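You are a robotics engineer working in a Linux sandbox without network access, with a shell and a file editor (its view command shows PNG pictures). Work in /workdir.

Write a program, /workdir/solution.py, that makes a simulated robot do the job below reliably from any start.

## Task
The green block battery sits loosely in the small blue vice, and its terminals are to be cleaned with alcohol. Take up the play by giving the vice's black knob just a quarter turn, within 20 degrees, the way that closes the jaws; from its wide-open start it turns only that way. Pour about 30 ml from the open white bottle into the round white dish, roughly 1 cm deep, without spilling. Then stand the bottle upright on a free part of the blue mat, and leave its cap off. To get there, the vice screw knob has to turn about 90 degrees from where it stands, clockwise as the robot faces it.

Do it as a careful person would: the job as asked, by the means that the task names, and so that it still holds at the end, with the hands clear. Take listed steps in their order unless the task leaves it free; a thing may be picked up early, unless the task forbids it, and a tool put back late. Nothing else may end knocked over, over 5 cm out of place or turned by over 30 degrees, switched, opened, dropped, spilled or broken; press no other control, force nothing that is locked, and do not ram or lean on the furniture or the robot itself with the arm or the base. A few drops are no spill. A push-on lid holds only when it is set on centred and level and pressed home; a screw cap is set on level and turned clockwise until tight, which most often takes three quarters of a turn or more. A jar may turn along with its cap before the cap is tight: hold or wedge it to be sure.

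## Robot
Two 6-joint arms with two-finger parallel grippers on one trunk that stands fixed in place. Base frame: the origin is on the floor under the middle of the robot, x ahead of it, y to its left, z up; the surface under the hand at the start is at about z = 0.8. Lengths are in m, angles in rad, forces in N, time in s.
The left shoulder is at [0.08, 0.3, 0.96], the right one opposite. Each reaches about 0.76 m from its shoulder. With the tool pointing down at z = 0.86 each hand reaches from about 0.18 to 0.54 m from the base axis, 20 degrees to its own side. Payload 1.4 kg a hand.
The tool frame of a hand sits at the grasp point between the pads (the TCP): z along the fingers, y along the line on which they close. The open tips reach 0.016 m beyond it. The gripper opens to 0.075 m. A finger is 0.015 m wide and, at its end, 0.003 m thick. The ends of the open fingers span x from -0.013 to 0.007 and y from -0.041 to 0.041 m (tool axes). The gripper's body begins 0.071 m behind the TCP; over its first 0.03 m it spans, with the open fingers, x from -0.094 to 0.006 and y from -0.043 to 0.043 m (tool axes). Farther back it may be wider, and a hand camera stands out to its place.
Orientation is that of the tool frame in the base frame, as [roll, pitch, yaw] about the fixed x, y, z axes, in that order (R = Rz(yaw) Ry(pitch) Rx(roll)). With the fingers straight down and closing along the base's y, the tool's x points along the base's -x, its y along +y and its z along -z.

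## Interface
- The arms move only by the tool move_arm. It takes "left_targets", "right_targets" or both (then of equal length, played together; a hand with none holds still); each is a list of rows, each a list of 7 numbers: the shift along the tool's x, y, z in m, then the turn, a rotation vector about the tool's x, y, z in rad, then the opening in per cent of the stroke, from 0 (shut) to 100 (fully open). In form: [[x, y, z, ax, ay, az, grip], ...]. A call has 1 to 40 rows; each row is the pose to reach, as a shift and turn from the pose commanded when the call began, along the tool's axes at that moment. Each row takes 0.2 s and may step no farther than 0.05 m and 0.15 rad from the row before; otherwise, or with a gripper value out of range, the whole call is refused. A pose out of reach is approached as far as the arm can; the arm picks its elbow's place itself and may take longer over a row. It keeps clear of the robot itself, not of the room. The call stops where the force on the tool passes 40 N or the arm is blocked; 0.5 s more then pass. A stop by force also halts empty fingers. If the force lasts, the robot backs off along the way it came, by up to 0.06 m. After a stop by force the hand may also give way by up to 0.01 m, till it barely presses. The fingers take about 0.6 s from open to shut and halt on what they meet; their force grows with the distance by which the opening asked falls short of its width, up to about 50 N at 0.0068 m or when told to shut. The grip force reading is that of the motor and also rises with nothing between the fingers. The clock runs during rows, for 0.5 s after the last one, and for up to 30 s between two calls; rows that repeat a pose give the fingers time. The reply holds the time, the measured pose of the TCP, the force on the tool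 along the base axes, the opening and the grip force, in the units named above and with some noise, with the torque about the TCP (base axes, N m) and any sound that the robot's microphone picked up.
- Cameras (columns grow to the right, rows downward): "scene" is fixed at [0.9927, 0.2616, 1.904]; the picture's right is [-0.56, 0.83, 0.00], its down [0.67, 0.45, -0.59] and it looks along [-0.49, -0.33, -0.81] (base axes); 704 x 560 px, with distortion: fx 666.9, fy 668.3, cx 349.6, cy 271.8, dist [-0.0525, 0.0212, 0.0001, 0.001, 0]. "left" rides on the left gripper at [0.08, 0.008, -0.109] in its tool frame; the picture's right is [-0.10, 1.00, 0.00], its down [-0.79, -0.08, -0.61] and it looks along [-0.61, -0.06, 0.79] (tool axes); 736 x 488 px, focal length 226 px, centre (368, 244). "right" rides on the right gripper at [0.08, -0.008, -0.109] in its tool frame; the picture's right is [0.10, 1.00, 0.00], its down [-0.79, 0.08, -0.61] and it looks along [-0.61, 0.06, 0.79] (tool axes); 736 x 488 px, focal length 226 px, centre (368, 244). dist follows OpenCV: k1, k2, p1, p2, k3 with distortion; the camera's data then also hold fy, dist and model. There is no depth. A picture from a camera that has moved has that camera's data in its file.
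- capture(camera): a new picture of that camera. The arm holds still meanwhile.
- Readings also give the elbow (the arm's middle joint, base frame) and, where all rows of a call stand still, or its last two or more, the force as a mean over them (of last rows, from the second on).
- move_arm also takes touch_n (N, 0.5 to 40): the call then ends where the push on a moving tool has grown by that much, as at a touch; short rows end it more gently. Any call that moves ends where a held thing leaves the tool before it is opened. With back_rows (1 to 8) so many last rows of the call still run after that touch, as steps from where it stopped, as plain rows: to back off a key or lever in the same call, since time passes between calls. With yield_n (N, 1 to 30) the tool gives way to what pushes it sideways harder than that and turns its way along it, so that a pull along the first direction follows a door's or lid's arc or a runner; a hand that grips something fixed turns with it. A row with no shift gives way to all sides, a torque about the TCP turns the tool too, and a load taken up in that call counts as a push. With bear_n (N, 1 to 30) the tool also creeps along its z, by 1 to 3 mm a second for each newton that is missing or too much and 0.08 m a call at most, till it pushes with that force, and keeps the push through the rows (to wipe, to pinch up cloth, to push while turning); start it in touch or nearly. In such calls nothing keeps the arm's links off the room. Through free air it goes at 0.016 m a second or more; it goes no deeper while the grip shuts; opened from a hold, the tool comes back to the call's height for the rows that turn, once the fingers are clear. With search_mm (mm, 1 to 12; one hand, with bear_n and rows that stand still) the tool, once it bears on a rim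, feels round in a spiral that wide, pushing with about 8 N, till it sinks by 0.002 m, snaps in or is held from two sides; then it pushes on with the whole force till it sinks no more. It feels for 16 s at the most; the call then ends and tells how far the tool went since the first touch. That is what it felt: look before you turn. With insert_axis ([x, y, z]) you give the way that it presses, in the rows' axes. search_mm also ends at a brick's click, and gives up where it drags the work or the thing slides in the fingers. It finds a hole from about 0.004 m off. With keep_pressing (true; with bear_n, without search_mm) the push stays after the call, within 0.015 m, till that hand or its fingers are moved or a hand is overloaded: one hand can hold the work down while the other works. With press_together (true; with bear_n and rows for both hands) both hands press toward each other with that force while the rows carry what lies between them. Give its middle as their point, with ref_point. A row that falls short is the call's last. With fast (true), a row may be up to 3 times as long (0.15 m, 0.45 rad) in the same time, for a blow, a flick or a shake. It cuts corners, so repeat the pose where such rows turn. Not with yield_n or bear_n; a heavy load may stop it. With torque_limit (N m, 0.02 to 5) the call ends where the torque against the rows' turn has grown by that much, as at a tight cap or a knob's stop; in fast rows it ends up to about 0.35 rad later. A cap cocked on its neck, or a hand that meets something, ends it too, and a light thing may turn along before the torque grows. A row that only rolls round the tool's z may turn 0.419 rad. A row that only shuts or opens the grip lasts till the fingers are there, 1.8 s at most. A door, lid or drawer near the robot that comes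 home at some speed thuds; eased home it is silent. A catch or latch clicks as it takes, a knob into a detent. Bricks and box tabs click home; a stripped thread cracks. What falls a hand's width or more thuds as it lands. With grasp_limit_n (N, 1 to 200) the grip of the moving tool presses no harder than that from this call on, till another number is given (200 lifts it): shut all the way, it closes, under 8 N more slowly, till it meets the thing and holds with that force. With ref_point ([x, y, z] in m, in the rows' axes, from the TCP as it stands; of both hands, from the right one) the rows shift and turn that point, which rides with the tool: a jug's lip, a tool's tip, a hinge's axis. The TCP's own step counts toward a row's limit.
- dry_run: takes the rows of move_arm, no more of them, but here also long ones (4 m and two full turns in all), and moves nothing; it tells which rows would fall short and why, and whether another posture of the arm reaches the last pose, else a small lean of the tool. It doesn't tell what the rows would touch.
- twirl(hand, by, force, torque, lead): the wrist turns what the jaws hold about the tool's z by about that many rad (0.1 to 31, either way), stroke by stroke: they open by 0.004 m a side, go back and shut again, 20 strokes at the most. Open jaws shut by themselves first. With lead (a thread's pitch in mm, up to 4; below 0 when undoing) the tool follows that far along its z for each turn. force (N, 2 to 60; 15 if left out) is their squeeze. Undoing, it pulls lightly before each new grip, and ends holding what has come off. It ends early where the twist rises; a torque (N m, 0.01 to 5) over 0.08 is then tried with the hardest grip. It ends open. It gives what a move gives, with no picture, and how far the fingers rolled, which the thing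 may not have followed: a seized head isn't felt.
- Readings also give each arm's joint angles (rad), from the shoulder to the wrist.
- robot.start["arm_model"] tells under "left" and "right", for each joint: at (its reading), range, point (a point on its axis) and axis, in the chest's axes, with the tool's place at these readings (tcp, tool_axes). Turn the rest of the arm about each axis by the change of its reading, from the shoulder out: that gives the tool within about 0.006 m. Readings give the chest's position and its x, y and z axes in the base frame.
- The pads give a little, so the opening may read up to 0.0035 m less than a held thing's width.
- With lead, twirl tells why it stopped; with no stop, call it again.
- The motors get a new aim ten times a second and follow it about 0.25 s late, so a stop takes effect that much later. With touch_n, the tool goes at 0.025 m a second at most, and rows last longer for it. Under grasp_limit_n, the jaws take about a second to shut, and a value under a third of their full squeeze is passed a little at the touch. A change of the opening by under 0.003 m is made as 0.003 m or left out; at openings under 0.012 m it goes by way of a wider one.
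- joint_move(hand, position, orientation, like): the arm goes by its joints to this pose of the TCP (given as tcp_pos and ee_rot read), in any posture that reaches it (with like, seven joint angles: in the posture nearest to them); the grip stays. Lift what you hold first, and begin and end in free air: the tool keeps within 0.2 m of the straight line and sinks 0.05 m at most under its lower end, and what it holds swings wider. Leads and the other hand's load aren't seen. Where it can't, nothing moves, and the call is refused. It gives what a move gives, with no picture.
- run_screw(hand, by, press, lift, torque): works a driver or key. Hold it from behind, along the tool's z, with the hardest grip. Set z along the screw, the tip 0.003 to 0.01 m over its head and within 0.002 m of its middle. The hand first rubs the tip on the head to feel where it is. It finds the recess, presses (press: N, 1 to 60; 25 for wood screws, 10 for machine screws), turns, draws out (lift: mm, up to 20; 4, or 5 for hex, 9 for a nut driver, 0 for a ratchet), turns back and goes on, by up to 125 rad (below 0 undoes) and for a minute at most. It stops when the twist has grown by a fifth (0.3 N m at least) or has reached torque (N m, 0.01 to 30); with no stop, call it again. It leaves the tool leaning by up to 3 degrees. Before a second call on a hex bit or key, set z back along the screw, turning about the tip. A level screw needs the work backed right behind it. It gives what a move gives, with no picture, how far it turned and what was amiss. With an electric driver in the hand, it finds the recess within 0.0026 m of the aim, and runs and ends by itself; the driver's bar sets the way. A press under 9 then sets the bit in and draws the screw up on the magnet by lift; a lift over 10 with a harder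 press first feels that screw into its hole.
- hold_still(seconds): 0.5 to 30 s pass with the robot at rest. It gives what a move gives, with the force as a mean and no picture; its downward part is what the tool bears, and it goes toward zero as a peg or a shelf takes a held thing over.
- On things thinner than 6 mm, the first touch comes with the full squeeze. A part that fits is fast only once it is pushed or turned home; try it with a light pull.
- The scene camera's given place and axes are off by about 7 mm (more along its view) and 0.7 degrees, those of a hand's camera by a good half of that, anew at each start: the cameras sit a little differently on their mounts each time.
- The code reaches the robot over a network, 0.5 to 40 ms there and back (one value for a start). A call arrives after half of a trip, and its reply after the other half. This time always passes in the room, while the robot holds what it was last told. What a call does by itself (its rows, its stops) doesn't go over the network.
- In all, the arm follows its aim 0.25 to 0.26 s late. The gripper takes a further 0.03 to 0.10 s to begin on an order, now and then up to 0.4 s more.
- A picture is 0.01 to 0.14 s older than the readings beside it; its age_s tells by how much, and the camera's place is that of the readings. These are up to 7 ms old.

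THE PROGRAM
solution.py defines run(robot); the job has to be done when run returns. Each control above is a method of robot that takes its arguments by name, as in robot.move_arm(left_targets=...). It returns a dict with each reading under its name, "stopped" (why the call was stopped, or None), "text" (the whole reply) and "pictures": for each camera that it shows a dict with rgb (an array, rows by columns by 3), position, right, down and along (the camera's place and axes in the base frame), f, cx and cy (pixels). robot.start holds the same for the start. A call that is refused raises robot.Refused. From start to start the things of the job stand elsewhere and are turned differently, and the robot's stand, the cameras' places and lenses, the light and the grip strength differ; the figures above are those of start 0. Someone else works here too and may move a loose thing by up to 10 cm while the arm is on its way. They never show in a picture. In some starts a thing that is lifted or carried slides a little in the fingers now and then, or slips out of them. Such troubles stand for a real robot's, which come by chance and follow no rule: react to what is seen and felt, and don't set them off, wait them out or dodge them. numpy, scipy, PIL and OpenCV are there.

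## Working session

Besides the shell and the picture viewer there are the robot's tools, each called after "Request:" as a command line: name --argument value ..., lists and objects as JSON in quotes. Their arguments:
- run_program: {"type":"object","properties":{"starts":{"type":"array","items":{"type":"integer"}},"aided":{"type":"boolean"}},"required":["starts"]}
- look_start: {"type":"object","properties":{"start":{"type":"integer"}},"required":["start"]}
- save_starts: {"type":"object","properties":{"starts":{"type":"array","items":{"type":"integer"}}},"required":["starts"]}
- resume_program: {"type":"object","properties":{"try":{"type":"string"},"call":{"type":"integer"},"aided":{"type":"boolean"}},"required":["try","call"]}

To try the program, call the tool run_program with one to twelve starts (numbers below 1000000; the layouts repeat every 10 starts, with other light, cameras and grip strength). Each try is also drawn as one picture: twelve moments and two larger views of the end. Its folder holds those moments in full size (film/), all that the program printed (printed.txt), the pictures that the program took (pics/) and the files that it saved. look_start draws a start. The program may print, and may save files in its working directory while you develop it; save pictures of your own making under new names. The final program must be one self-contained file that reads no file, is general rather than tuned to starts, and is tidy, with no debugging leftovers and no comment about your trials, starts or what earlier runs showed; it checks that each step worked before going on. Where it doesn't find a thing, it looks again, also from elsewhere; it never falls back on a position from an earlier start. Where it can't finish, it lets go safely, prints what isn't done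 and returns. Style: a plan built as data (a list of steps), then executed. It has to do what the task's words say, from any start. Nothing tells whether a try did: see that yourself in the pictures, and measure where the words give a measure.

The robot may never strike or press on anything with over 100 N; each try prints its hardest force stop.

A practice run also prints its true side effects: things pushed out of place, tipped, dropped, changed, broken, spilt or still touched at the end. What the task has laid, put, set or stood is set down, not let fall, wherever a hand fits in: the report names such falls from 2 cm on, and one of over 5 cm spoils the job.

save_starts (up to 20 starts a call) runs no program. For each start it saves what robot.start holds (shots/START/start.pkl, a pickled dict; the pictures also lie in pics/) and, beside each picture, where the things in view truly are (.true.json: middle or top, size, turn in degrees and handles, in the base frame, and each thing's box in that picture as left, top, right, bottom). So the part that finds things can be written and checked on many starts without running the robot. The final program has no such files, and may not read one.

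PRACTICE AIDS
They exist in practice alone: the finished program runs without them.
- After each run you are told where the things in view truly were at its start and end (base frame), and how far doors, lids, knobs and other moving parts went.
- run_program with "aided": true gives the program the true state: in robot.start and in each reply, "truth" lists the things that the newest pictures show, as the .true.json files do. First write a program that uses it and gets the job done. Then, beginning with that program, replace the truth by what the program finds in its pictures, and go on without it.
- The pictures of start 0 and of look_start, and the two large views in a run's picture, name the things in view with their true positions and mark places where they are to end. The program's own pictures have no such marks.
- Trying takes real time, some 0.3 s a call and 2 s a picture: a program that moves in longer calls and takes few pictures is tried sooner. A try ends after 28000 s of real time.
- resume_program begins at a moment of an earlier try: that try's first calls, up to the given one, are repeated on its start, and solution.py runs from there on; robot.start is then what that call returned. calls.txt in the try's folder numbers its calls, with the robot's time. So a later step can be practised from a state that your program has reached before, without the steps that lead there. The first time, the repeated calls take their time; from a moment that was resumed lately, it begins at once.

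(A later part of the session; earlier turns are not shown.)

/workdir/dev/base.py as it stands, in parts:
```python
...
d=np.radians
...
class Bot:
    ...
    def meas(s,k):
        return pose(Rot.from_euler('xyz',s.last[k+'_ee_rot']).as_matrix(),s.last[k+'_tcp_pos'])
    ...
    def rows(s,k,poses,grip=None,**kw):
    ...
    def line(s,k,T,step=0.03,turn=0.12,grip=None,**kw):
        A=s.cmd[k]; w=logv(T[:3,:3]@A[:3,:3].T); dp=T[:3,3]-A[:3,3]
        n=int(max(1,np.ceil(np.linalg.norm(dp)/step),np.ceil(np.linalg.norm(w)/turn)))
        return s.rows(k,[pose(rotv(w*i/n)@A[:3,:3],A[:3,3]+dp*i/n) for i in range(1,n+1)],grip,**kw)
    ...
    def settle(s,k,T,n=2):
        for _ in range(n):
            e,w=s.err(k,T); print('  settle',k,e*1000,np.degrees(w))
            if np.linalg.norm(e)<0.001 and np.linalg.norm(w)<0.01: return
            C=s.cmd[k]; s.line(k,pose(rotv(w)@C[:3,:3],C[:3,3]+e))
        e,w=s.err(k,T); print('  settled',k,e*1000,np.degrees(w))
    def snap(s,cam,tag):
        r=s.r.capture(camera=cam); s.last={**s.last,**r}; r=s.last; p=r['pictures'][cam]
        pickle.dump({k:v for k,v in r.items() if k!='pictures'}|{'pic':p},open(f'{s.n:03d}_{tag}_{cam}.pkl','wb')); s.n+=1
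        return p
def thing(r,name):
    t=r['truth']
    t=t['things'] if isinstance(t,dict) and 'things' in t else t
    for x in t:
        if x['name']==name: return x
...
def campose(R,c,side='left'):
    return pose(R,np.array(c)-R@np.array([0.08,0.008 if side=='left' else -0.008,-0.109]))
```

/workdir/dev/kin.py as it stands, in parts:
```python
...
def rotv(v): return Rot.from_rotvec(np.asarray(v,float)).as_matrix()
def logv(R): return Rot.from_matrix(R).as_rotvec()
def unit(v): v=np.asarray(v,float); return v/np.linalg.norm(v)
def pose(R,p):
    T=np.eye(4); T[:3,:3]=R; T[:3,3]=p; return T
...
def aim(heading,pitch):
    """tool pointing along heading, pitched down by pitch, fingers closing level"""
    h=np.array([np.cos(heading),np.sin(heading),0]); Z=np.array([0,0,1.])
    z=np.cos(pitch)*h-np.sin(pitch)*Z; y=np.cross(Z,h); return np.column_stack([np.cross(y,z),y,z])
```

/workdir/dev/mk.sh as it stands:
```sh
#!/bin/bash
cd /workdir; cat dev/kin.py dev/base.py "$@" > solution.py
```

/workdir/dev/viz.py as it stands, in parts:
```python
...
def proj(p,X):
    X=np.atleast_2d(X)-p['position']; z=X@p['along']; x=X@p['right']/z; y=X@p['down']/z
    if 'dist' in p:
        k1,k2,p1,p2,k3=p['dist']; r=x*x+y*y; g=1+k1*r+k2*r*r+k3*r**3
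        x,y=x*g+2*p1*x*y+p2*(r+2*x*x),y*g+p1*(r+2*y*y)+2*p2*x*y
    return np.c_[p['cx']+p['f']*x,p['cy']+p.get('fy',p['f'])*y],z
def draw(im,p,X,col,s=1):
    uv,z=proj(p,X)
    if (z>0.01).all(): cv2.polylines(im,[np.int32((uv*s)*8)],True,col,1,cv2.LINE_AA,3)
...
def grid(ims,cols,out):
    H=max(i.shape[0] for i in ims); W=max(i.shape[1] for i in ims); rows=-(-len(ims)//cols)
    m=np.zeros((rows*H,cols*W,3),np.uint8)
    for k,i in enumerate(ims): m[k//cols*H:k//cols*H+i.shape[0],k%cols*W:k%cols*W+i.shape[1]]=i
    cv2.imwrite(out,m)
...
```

View /tmp/o.png

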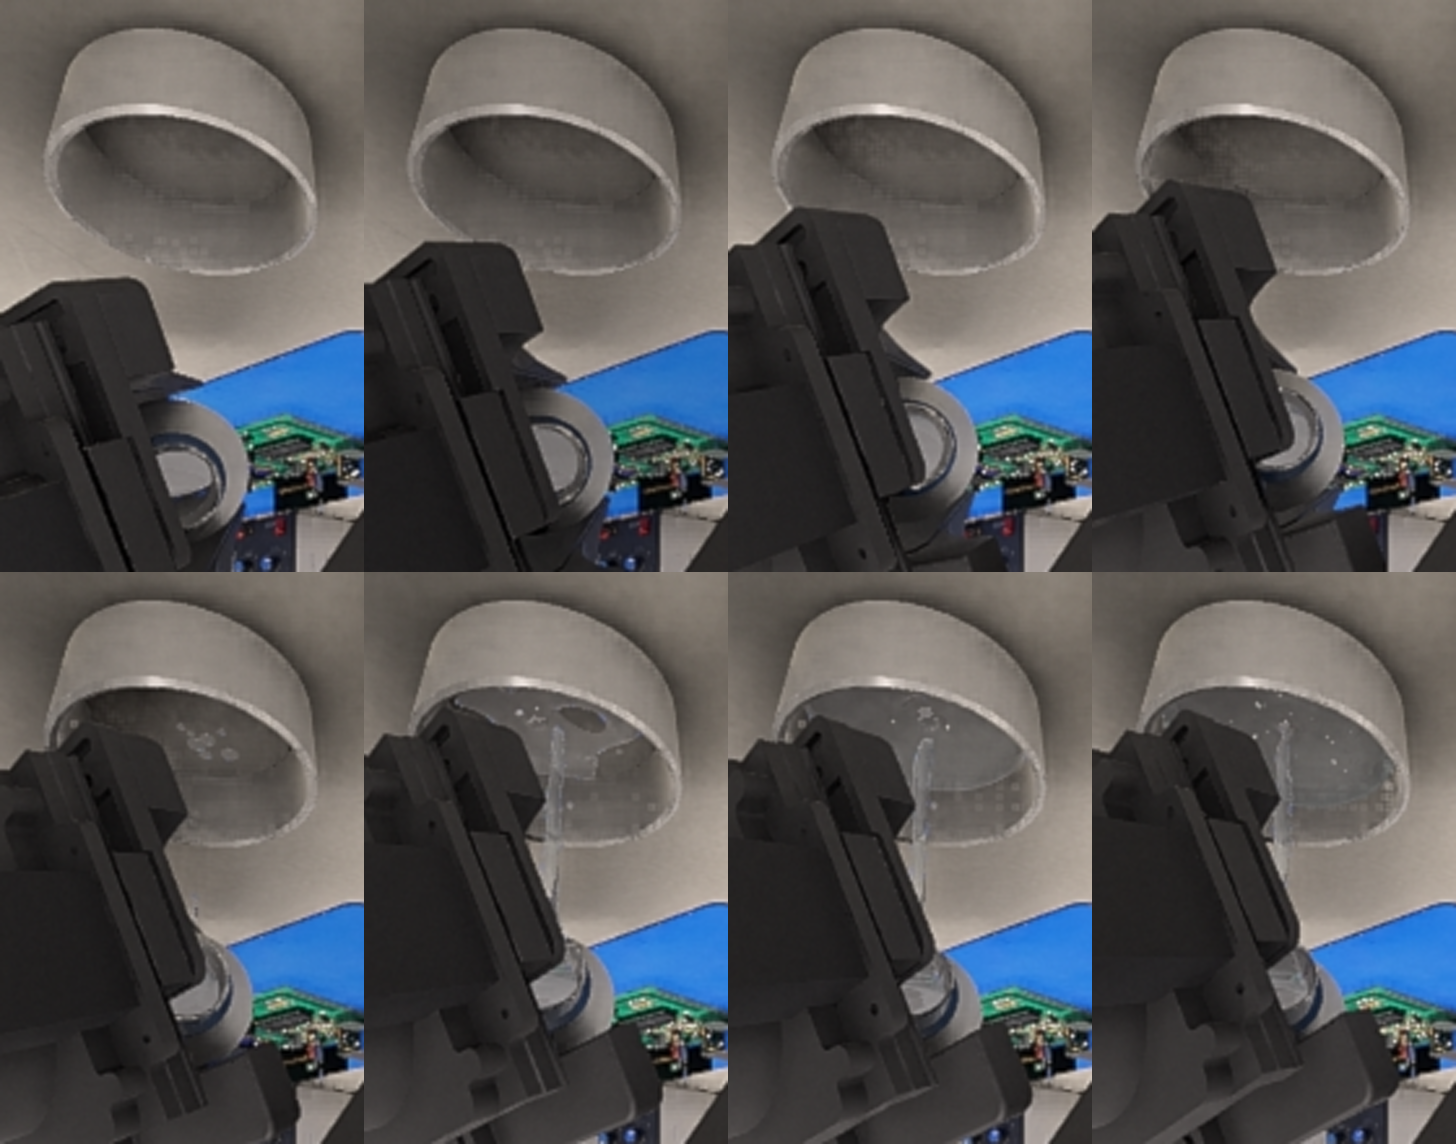

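View /tmp/o2.png

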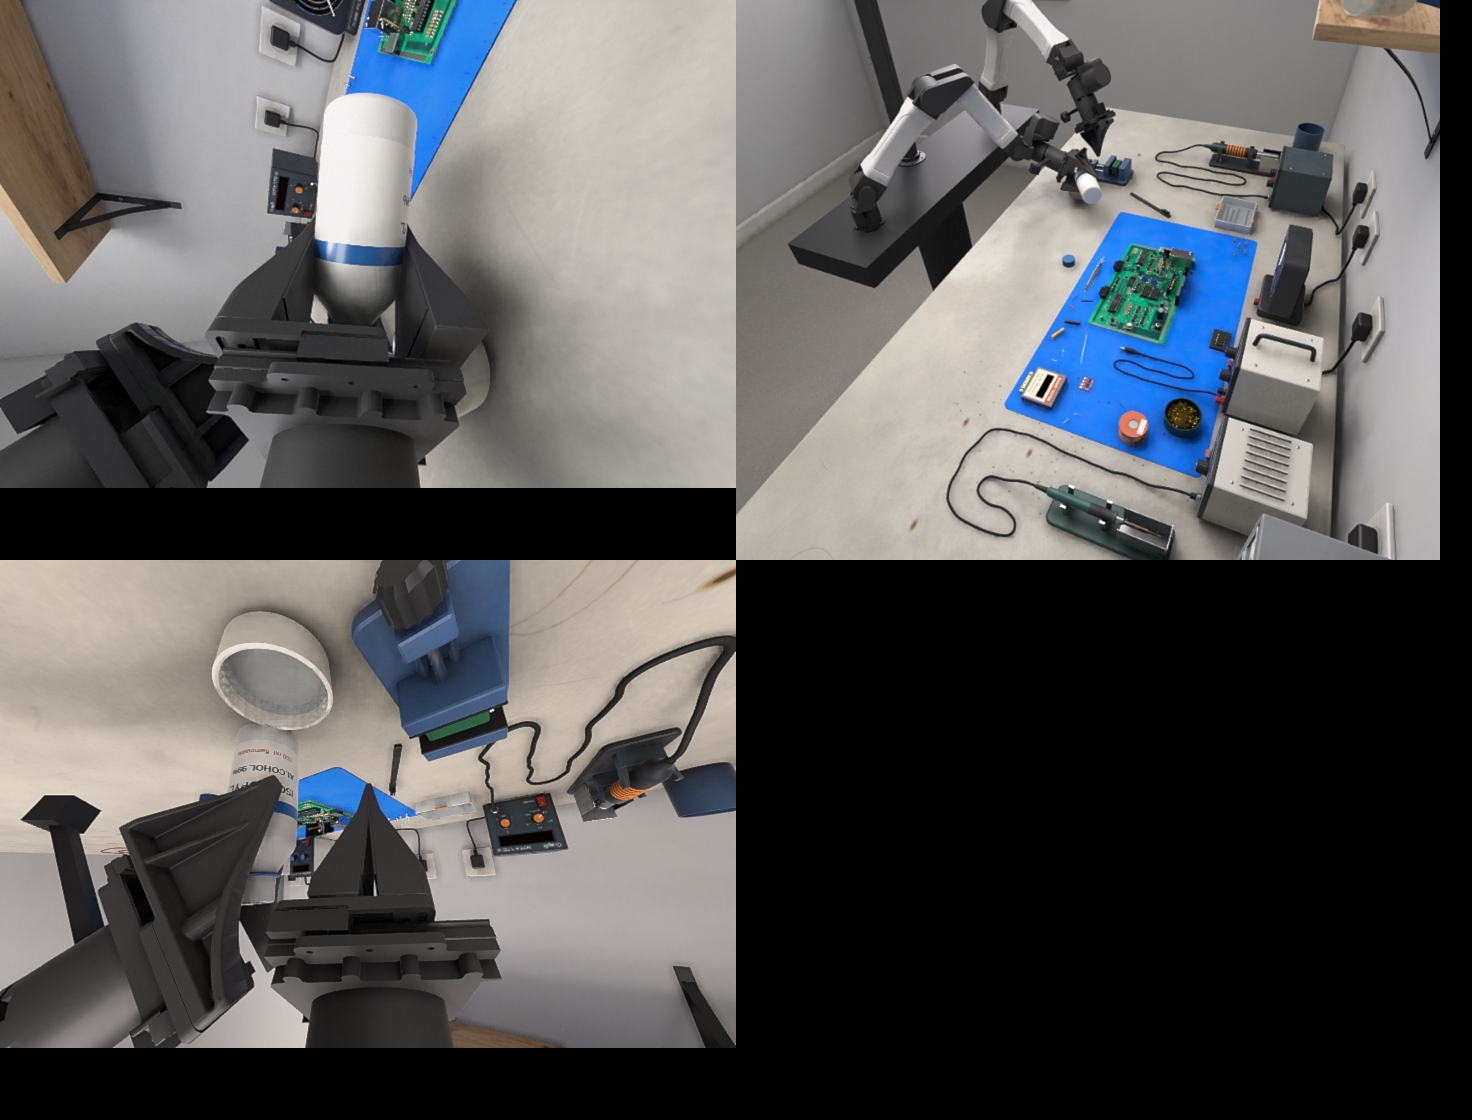

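```bash
cd /workdir; cat > dev/exp3.py <<'E'
def run(robot):
    b=Bot(robot)
    D=np.array(thing(robot.start,'solvent dish')['centre']); D[2]=0.8
    B=np.array(thing(robot.start,'alcohol bottle')['centre']); B[2]=0.8
    K=np.array(thing(robot.start,'vice screw knob')['centre'])
    up=lambda k,h:b.line(k,pose(b.cmd[k][:3,:3],b.cmd[k][:3,3]+[0,0,h]))
    up('left',0.08); up('right',0.15)
    for hd,p,c in [(0,90,D+[0,0,0.2]),(0,90,D+[-0.01,0,0.15]),(-20,70,D+[-0.05,0.03,0.15]),(-30,55,D+[-0.08,0.08,0.11]),(-30,45,D+[-0.1,0.07,0.07])]:
        T=campose(aim(d(hd),d(p)),c); b.line('left',T); b.settle('left',T,1); b.snap('left','dish')
    up('left',0.08)
    for hd,p,c in [(0,90,K+[0,0,0.17]),(0,60,K+[-0.09,0,0.13]),(0,35,K+[-0.11,0,0.06]),(-40,45,K+[-0.02,0.13,0.08])]:
        T=campose(aim(d(hd),d(p)),c); b.line('left',T); b.settle('left',T,1); b.snap('left','vice')
    up('left',0.1)
    T=campose(aim(d(-75),d(50)),[0.45,0.2,1.1]); b.line('left',T); b.settle('left',T,1)
    for r in (0,90,-90):
        T=pose(rotv([d(r),0,0])@aim(0,d(0)),[0.55,-0.07,1.06])
        T[:3,3]=np.array([0.55,-0.07,1.1])+T[:3,0]*0.044
        b.line('right',T,grip=64); b.settle('right',T,1); b.snap('left','grip'); b.snap('scene','grip')
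E
dev/mk.sh dev/exp3.py
```

```text
(no output)
```

Request:
run_program --starts '[9]' --aided true

```text
start 9: the program ran to its end; ended at 67 s after 45 calls; force stops 0; side effects: none; picture: runs/005_start9/film.png
truly, at the start (base frame, m): vice screw knob middle [0.439, 0.2, 0.828], turned to -0.0 degrees (shut 0.0, open 2340.0); alcohol bottle middle [0.379, -0.164, 0.866], turned 108.0 degrees; solvent dish middle [0.469, 0.064, 0.815], turned 91.0 degrees; blue bench mat middle [0.775, -0.28, 0.801], turned -90.0 degrees; vice jaw middle [0.505, 0.2, 0.833], slid to 0.0 (shut 0.0, open 0.026); small vice middle [0.51, 0.2, 0.826], turned -90.0 degrees; block battery middle [0.528, 0.202, 0.834], turned 107.0 degrees; lid middle [0.55, -0.2, 0.808], turned -90.0 degrees; curved tweezers middle [0.623, -0.216, 0.803], turned -90.0 degrees; thin heat-shrink sleeve middle [0.638, -0.302, 0.803], turned -70.0 degrees; tweezers leaf middle [0.623, -0.216, 0.807], turned to 5.0 degrees (shut 5.0, open 0.0); wide heat-shrink sleeve middle [0.618, -0.41, 0.805], turned -25.0 degrees; wide heat-shrink sleeve middle [0.634, -0.372, 0.805], turned -80.0 degrees; processor chip middle [0.7, -0.292, 0.811], turned -90.0 degrees; solid-core audio wire middle [0.681, -0.422, 0.803], turned -90.0 degrees; board power switch middle [0.712, -0.344, 0.816], slid to 0.0 (shut 0.0, open 0.006)
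truly, at the end (base frame, m): alcohol bottle middle [0.379, -0.164, 0.866], turned 108.0 degrees; solvent dish middle [0.469, 0.064, 0.815], turned 91.0 degrees; blue bench mat middle [0.775, -0.28, 0.801], turned -90.0 degrees; block battery middle [0.528, 0.202, 0.834], turned -142.0 degrees; vice jaw middle [0.505, 0.201, 0.833], slid to -0.0 (shut 0.0, open 0.026); small vice middle [0.509, 0.201, 0.826], turned -91.0 degrees; lid middle [0.55, -0.2, 0.808], turned -90.0 degrees; video chip middle [0.709, -0.128, 0.811], turned -90.0 degrees; flux brush middle [0.659, 0.095, 0.807], turned -28.0 degrees; tweezers leaf middle [0.623, -0.216, 0.807], turned to 5.0 degrees (shut 5.0, open 0.0); upright blue capacitor middle [0.763, -0.139, 0.824], turned to -0.0 degrees (shut 0.0, open 68.0); curved tweezers middle [0.623, -0.216, 0.803], turned -90.0 degrees; phase trimmer wheel middle [0.736, -0.2, 0.81], turned to -0.0 degrees (shut -130.0, open 130.0); bus buffer chip middle [0.729, -0.23, 0.811], turned -90.0 degrees; hue trimmer wheel middle [0.758, -0.201, 0.81], turned to -0.0 degrees (shut -130.0, open 130.0); console circuit board middle [0.743, -0.221, 0.819], turned -90.0 degrees
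truly, parts that move: vice screw knob turns from 0 (shut) to 2340 (open) degrees: -0 at the start, -0 to -0 on the way, -0 at the end; vice jaw slides from 0 (shut) to 26 (open) mm: 0 at the start, 0 to 0 on the way, -0 at the end; tweezers leaf turns from 5 (shut) to 0 (open) degrees: 5 at the start, 5 to 5 on the way, 5 at the end; board power switch slides from 0 (shut) to 6 (open) mm: 0 at the start, 0 to 0 on the way, 0 at the end; upright blue capacitor turns from 0 (shut) to 68 (open) degrees: -0 at the start, -0 to -0 on the way, -0 at the end; phase trimmer wheel turns from -130 (shut) to 130 (open) degrees: -0 at the start, -0 to -0 on the way, -0 at the end; hue trimmer wheel turns from -130 (shut) to 130 (open) degrees: -0 at the start, -0 to -0 on the way, -0 at the end
  settle left [  67.3 -107.4  -35.3] [0.0935 0.8019 0.3211]
  settled left [  64.6 -101.9  -32.6] [ 0.32    1.4898 -0.0298]
  settle left [ 131.2 -207.9  -56.6] [-0.2065  0.802  -0.0927]
  settled left [ 27.5 -56.4 -26.2] [1.4208 3.7194 0.4234]
  settle left [ 167.9375 -265.4796  -71.1649] [-0.1918  1.8978  0.0558]
  settled left [  0.5375  -0.5796 -14.1649] [0.5484 0.466  0.4478]
  settle left [ 167.9963 -266.5542  -72.0015] [-0.1699  1.9686 -0.0227]
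  settled left [ 2.6963 -0.1542 -9.4015] [0.634  0.5676 0.7582]
  settle left [ 166.6384 -269.2498  -72.8061] [-0.2794  2.0039  0.0198]
  settled left [  2.1384   1.6502 -10.1061] [0.5639 0.4409 0.6694]
  settle left [ 171.3 -264.2  -73.7] [ 0.4904  2.2922 -0.0814]
  settled left [  9.5 -21.5 -15.7] [0.3287 1.3158 0.7252]
  settle left [ 187.382  -292.4     -75.1968] [-0.0815  1.799  -0.2527]
  settled left [ 1.082   3.9    -9.6968] [0.7234 0.8231 0.7437]
  settle left [ 189.2737 -287.7     -73.6877] [ 0.1065  2.0098 -0.3216]
  settled left [  1.5737  -0.2    -11.5877] [0.2166 0.1753 0.5729]
  settle left [ 189.1343 -286.3325  -77.8061] [0.2167 2.3573 0.2628]
  settled left [ 1.0343 -2.7325 -8.6061] [0.1824 0.116  0.4921]
  settle left [ 114.7678 -246.4424  -16.9758] [  1.4607   1.4658 -12.4459]
  settled left [-25.4322 -60.0424 -21.0758] [ 0.8911  2.1954 -1.3659]
  settle right [ 1.9  0.8 15.1] [-0.4405  0.4343 -0.1719]
  settled right [-0.3 -0.2 10.8] [ 0.5379 -0.4983  0.2292]
  settle right [ 2.2  0.6 17.8] [ 0.113   0.6189 -0.2988]
  settled right [-1.2 -0.9 15.9] [ 0.9731 -0.9865  0.1113]
  settle right [  1.2 -75.7  -1.5] [151.5584   0.3146   2.1755]
  settled right [  1.2 -75.7  -1.4] [151.5584   0.3146   2.1755]
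```

```bash
cd /workdir/runs/005_start9; python3 - <<'E'
import sys; sys.path.insert(0,'/workdir/dev')
from viz import *
fs=sorted(glob.glob('*_left.pkl')); print(fs)
ims=[pickle.load(open(f,'rb'))['pic']['rgb'][:,:,::-1] for f in fs]
grid([ims[i] for i in (2,3,4,6,7,8)],2,'/tmp/o.png')
E
```

```text
['000_dish_left.pkl', '001_dish_left.pkl', '002_dish_left.pkl', '003_dish_left.pkl', '004_dish_left.pkl', '005_vice_left.pkl', '006_vice_left.pkl', '007_vice_left.pkl', '008_vice_left.pkl', '009_grip_left.pkl', '011_grip_left.pkl', '013_grip_left.pkl']
```

View /tmp/o.png

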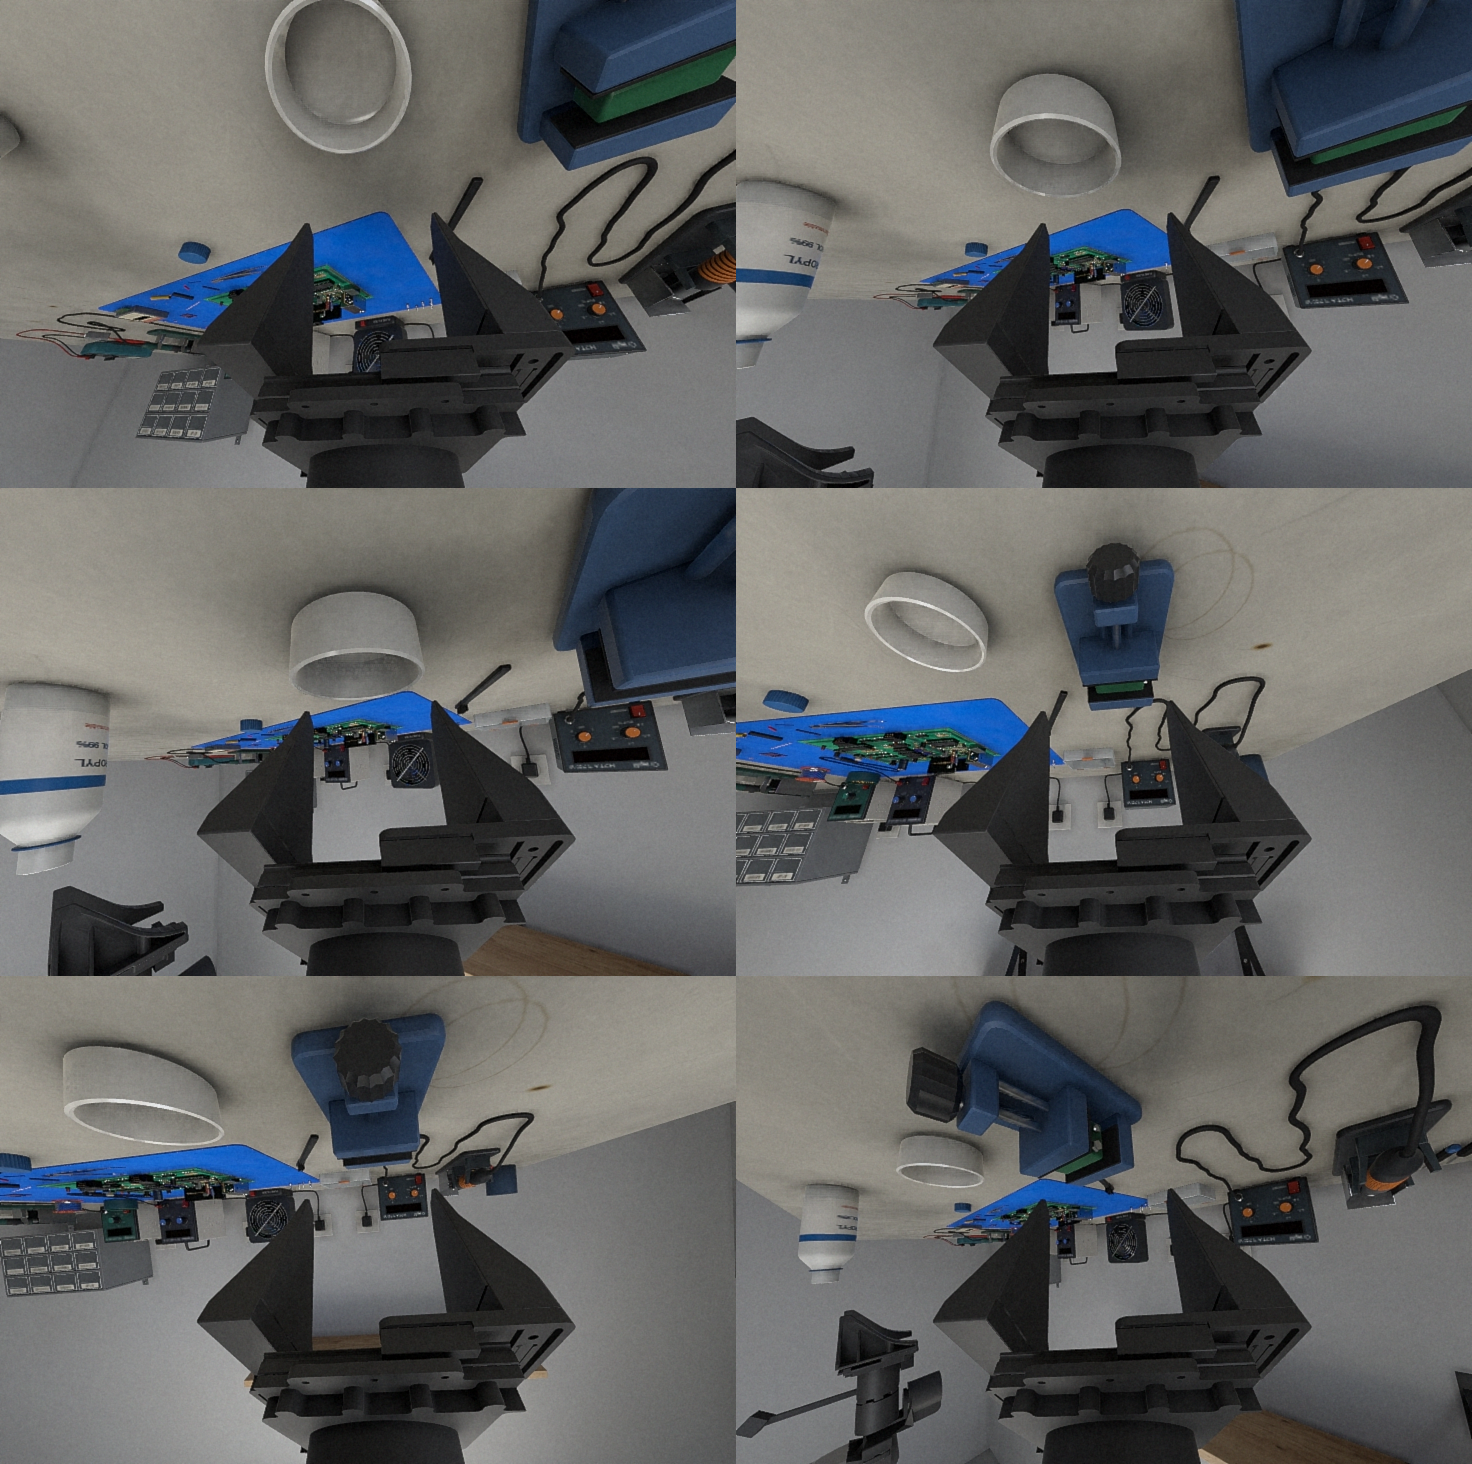

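```bash
cd /workdir/runs/005_start9; python3 - <<'E'
import sys; sys.path.insert(0,'/workdir/dev')
from viz import *
from kin import *
out=[]
for f,plane in (('009_grip_left.pkl','xz'),('011_grip_left.pkl','yz')):
    r=pickle.load(open(f,'rb')); p=r['pic']; s=3
    im=cv2.resize(cv2.convertScaleAbs(p['rgb'][:,:,::-1],alpha=1.8),None,fx=s,fy=s,interpolation=cv2.INTER_CUBIC)
    R=Rot.from_euler('xyz',r['right_ee_rot']).as_matrix(); t0=np.array(r['right_tcp_pos'])
    P=(lambda a,z:[a,0,z]) if plane=='xz' else (lambda a,z:[-0.044,a,z])
    A=np.arange(-0.14,0.121,0.02) if plane=='xz' else np.arange(-0.08,0.081,0.02)
    for a in A: draw(im,p,np.array([P(a,-0.24),P(a,0.02)])@R.T+t0,(0,0,255) if abs(a)<1e-6 else (0,200,0),s)
    for z in np.arange(-0.24,0.021,0.02): draw(im,p,np.array([P(A[0],z),P(A[-1],z)])@R.T+t0,(0,0,255) if abs(z)<1e-6 else (0,200,0),s)
    uv,_=proj(p,np.array([P(-0.02,-0.1)])@R.T+t0); u,v=np.int32(uv[0]*s)
    out.append(im[max(0,v-380):v+380,max(0,u-380):u+380])
grid(out,2,'/tmp/o.png')
E
```

```text
(no output)
```

View /tmp/o.png

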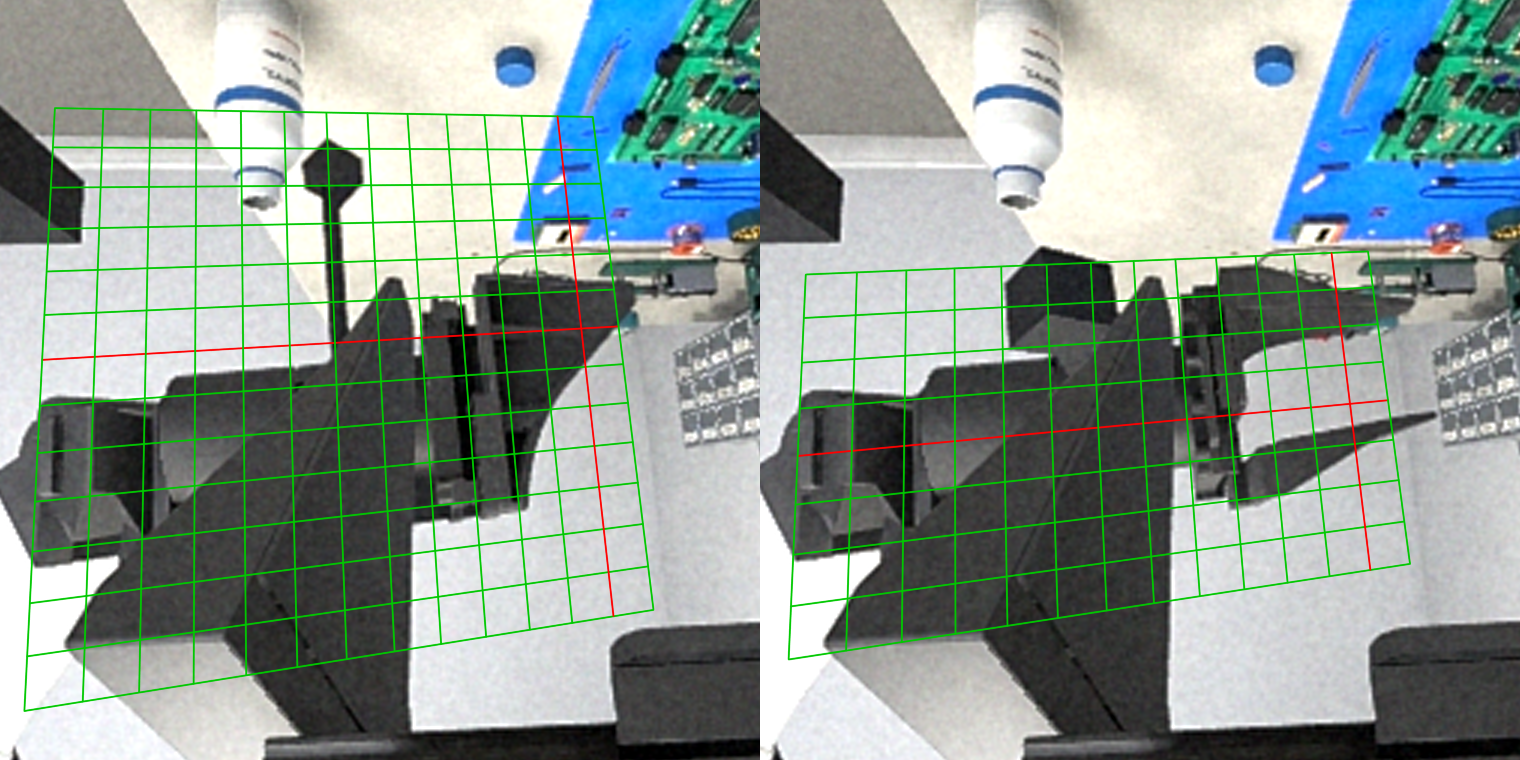

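```bash
cd /workdir; cat > dev/exp4.py <<'E'
def run(robot):
    b=Bot(robot)
    up=lambda k,h:b.line(k,pose(b.cmd[k][:3,:3],b.cmd[k][:3,3]+[0,0,h]))
    up('right',0.15)
    T=pose(aim(d(10),d(25)),[0.62,-0.22,1.0]); b.line('right',T)
    out=[]
    for dz in [0,0,3,6,9,12,15,18,21,24,21,18,15,12,9,6,3,0,-3,-6,-9,-12]:
        b.rows('right',[pose(T[:3,:3],T[:3,3]+[0,0,dz/1000])]); out.append((dz,round((b.meas('right')[2,3]-1.0)*1000,1),b.last['right_ft_force'][2]))
    print(out)
    T=pose(rotv([-d(60),0,0])@aim(d(10),d(25)),[0.58,-0.22,1.0]); b.line('right',T); out=[]
    ax=unit([-0.7,0.7,0])
    for a in list(np.arange(0,6.1,0.5))+[5,4,3,2,1,0]:
        b.rows('right',[pose(rotv(ax*d(a))@T[:3,:3],T[:3,3])]); M=b.meas('right'); out.append((float(a),round(float(np.degrees(logv(M[:3,:3]@T[:3,:3].T)@ax)),2)))
    print(out)
    out=[]
    for k in range(8):
        b.rows('right',[pose(rotv(ax*d(k*0.8+j*0.2))@T[:3,:3],T[:3,3]) for j in range(1,5)]); M=b.meas('right'); out.append((round(k*0.8+0.8,1),round(float(np.degrees(logv(M[:3,:3]@T[:3,:3].T)@ax)),2)))
    print(out)
    up('left',0.08)
    C=b.cmd['left']; b.line('left',pose(C[:3,:3],C[:3,3]+[0.25,0,0])); print(b.last['text'][:1500]); print({k:v for k,v in b.last.items() if not k.startswith(('left_','right_','text','truth'))})
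E
dev/mk.sh dev/exp4.py
```

```text
(no output)
```

Request:
run_program --starts '[9]' --aided true

```text
start 9: the program ran to its end; ended at 49 s after 54 calls; force stops 0; side effects: none; picture: runs/006_start9/film.png
truly, at the start (base frame, m): vice screw knob middle [0.439, 0.2, 0.828], turned to -0.0 degrees (shut 0.0, open 2340.0); alcohol bottle middle [0.379, -0.164, 0.866], turned 108.0 degrees; solvent dish middle [0.469, 0.064, 0.815], turned 91.0 degrees; blue bench mat middle [0.775, -0.28, 0.801], turned -90.0 degrees; vice jaw middle [0.505, 0.2, 0.833], slid to 0.0 (shut 0.0, open 0.026); small vice middle [0.51, 0.2, 0.826], turned -90.0 degrees; block battery middle [0.528, 0.202, 0.834], turned 107.0 degrees; lid middle [0.55, -0.2, 0.808], turned -90.0 degrees; curved tweezers middle [0.623, -0.216, 0.803], turned -90.0 degrees; thin heat-shrink sleeve middle [0.638, -0.302, 0.803], turned -70.0 degrees; tweezers leaf middle [0.623, -0.216, 0.807], turned to 5.0 degrees (shut 5.0, open 0.0); wide heat-shrink sleeve middle [0.618, -0.41, 0.805], turned -25.0 degrees; wide heat-shrink sleeve middle [0.634, -0.372, 0.805], turned -80.0 degrees; processor chip middle [0.7, -0.292, 0.811], turned -90.0 degrees; solid-core audio wire middle [0.681, -0.422, 0.803], turned -90.0 degrees; board power switch middle [0.712, -0.344, 0.816], slid to 0.0 (shut 0.0, open 0.006)
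truly, at the end (base frame, m): vice screw knob middle [0.439, 0.2, 0.828], turned to -0.0 degrees (shut 0.0, open 2340.0); alcohol bottle middle [0.379, -0.164, 0.866], turned 108.0 degrees; solvent dish middle [0.469, 0.064, 0.815], turned 91.0 degrees; blue bench mat middle [0.775, -0.28, 0.801], turned -90.0 degrees; lid middle [0.55, -0.2, 0.808], turned -90.0 degrees; tweezers leaf middle [0.623, -0.216, 0.807], turned to 5.0 degrees (shut 5.0, open 0.0); vice jaw middle [0.505, 0.2, 0.833], slid to 0.0 (shut 0.0, open 0.026); curved tweezers middle [0.623, -0.216, 0.803], turned -90.0 degrees; block battery middle [0.528, 0.202, 0.834], turned 107.0 degrees; fine heat-shrink sleeve middle [0.61, -0.302, 0.803], turned -15.0 degrees; small vice middle [0.51, 0.2, 0.826], turned -90.0 degrees; thin heat-shrink sleeve middle [0.638, -0.302, 0.803], turned -70.0 degrees; thin heat-shrink sleeve middle [0.616, -0.332, 0.803], turned -125.0 degrees; processor chip middle [0.7, -0.292, 0.811], turned -90.0 degrees; bus buffer chip middle [0.729, -0.23, 0.811], turned -90.0 degrees; phase trimmer wheel middle [0.736, -0.2, 0.81], turned to -0.0 degrees (shut -130.0, open 130.0)
truly, parts that move: vice screw knob turns from 0 (shut) to 2340 (open) degrees: -0 at the start, -0 to -0 on the way, -0 at the end; vice jaw slides from 0 (shut) to 26 (open) mm: 0 at the start, 0 to 0 on the way, 0 at the end; tweezers leaf turns from 5 (shut) to 0 (open) degrees: 5 at the start, 5 to 5 on the way, 5 at the end; board power switch slides from 0 (shut) to 6 (open) mm: 0 at the start, 0 to 0 on the way, 0 at the end; phase trimmer wheel turns from -130 (shut) to 130 (open) degrees: -0 at the start, -0 to -0 on the way, -0 at the end
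[(0, np.float64(-17.2), 1.3), (0, np.float64(-17.3), 1.5), (3, np.float64(-16.9), -0.3), (6, np.float64(-17.6), -1.9), (9, np.float64(-15.8), -1.2), (12, np.float64(-13.4), -1.7), (15, np.float64(-13.3), -2.5), (18, np.float64(-11.7), -1.5), (21, np.float64(-11.4), -2.0), (24, np.float64(-8.9), -2.0), (21, np.float64(-9.0), 0.2), (18, np.float64(-8.9), -0.4), (15, np.float64(-8.4), 0.5), (12, np.float64(-10.5), 1.6), (9, np.float64(-11.1), 1.1), (6, np.float64(-13.3), 2.2), (3, np.float64(-13.4), 1.0), (0, np.float64(-15.4), 1.6), (-3, np.float64(-18.8), 2.1), (-6, np.float64(-22.0), 1.0), (-9, np.float64(-24.4), 1.4), (-12, np.float64(-28.4), 0.6)]
[(0.0, -1.28), (0.5, -0.92), (1.0, 0.04), (1.5, 0.65), (2.0, 0.89), (2.5, 1.46), (3.0, 2.01), (3.5, 2.32), (4.0, 2.98), (4.5, 3.33), (5.0, 4.15), (5.5, 4.38), (6.0, 4.91), (5.0, 4.73), (4.0, 4.07), (3.0, 2.89), (2.0, 2.21), (1.0, 1.57), (0.0, 0.98)]
[(0.8, 1.35), (1.6, 1.83), (2.4, 2.21), (3.2, 3.2), (4.0, 3.54), (4.8, 4.0), (5.6, 4.9), (6.4, 5.6)]
time_s: 49.1
left_tcp_pos: [0.4662, 0.3036, 0.9644]
left_ee_rot: [3.135, 0.016, 3.142]
left_ft_force: [-7.6, 0.1, -3.0]
left_ft_torque: [-0.01, -0.05, 0.0]
left_grip_width: 0.075
left_gripper_force: 0.0
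left_joint angles: [-0.005, 0.749, 0.0, 0.855, 1.524, 1.578, -0.005]
left_elbow: [0.26, 0.301, 1.1532]
left hand out of reach, approached as far as the arm can: row 3 (row 3: joint 4 at its end (1 is at the shoulder); short by 0.015 m and 0.0 rad)
right_tcp_pos: [0.5784, -0.221, 0.9795]
right_ee_rot: [-1.986, 0.305, -2.049]
right_ft_force: [-4.2, -2.1, 0.1]
right_ft_torque: [0.03, -0.04, 0.0]
right_grip_width: 0.075
right_gripper_force: 0.0
right_joint angles: [0.405, 0.447, 0.0, 1.792, -0.15, 2.253, -0.894]
right_elbow: [0.1829, -0.247, 1.1982]
left joints allow a turn about the tool's z of: [2.094, -2.094]
chest position: [-0.0001, -0.0, 0.96]
chest axes: [[1.0, 0.0, 0.0], [0.0, 1.0, 0.0], [0.0, 0.0, 1.0]]
{'stopped': None, 'time_s': 49.1, 'left hand out of reach, approached as far as the arm can': 'row 3 (row 3: joint 4 at its end (1 is at the shoulder); short by 0.015 m and 0.0 rad)', "left joints allow a turn about the tool's z of": [2.094, -2.094], 'chest position': [-0.0001, -0.0, 0.96], 'chest axes': [[1.0, 0.0, 0.0], [0.0, 1.0, 0.0], [0.0, 0.0, 1.0]], 'pictures': {}}
```

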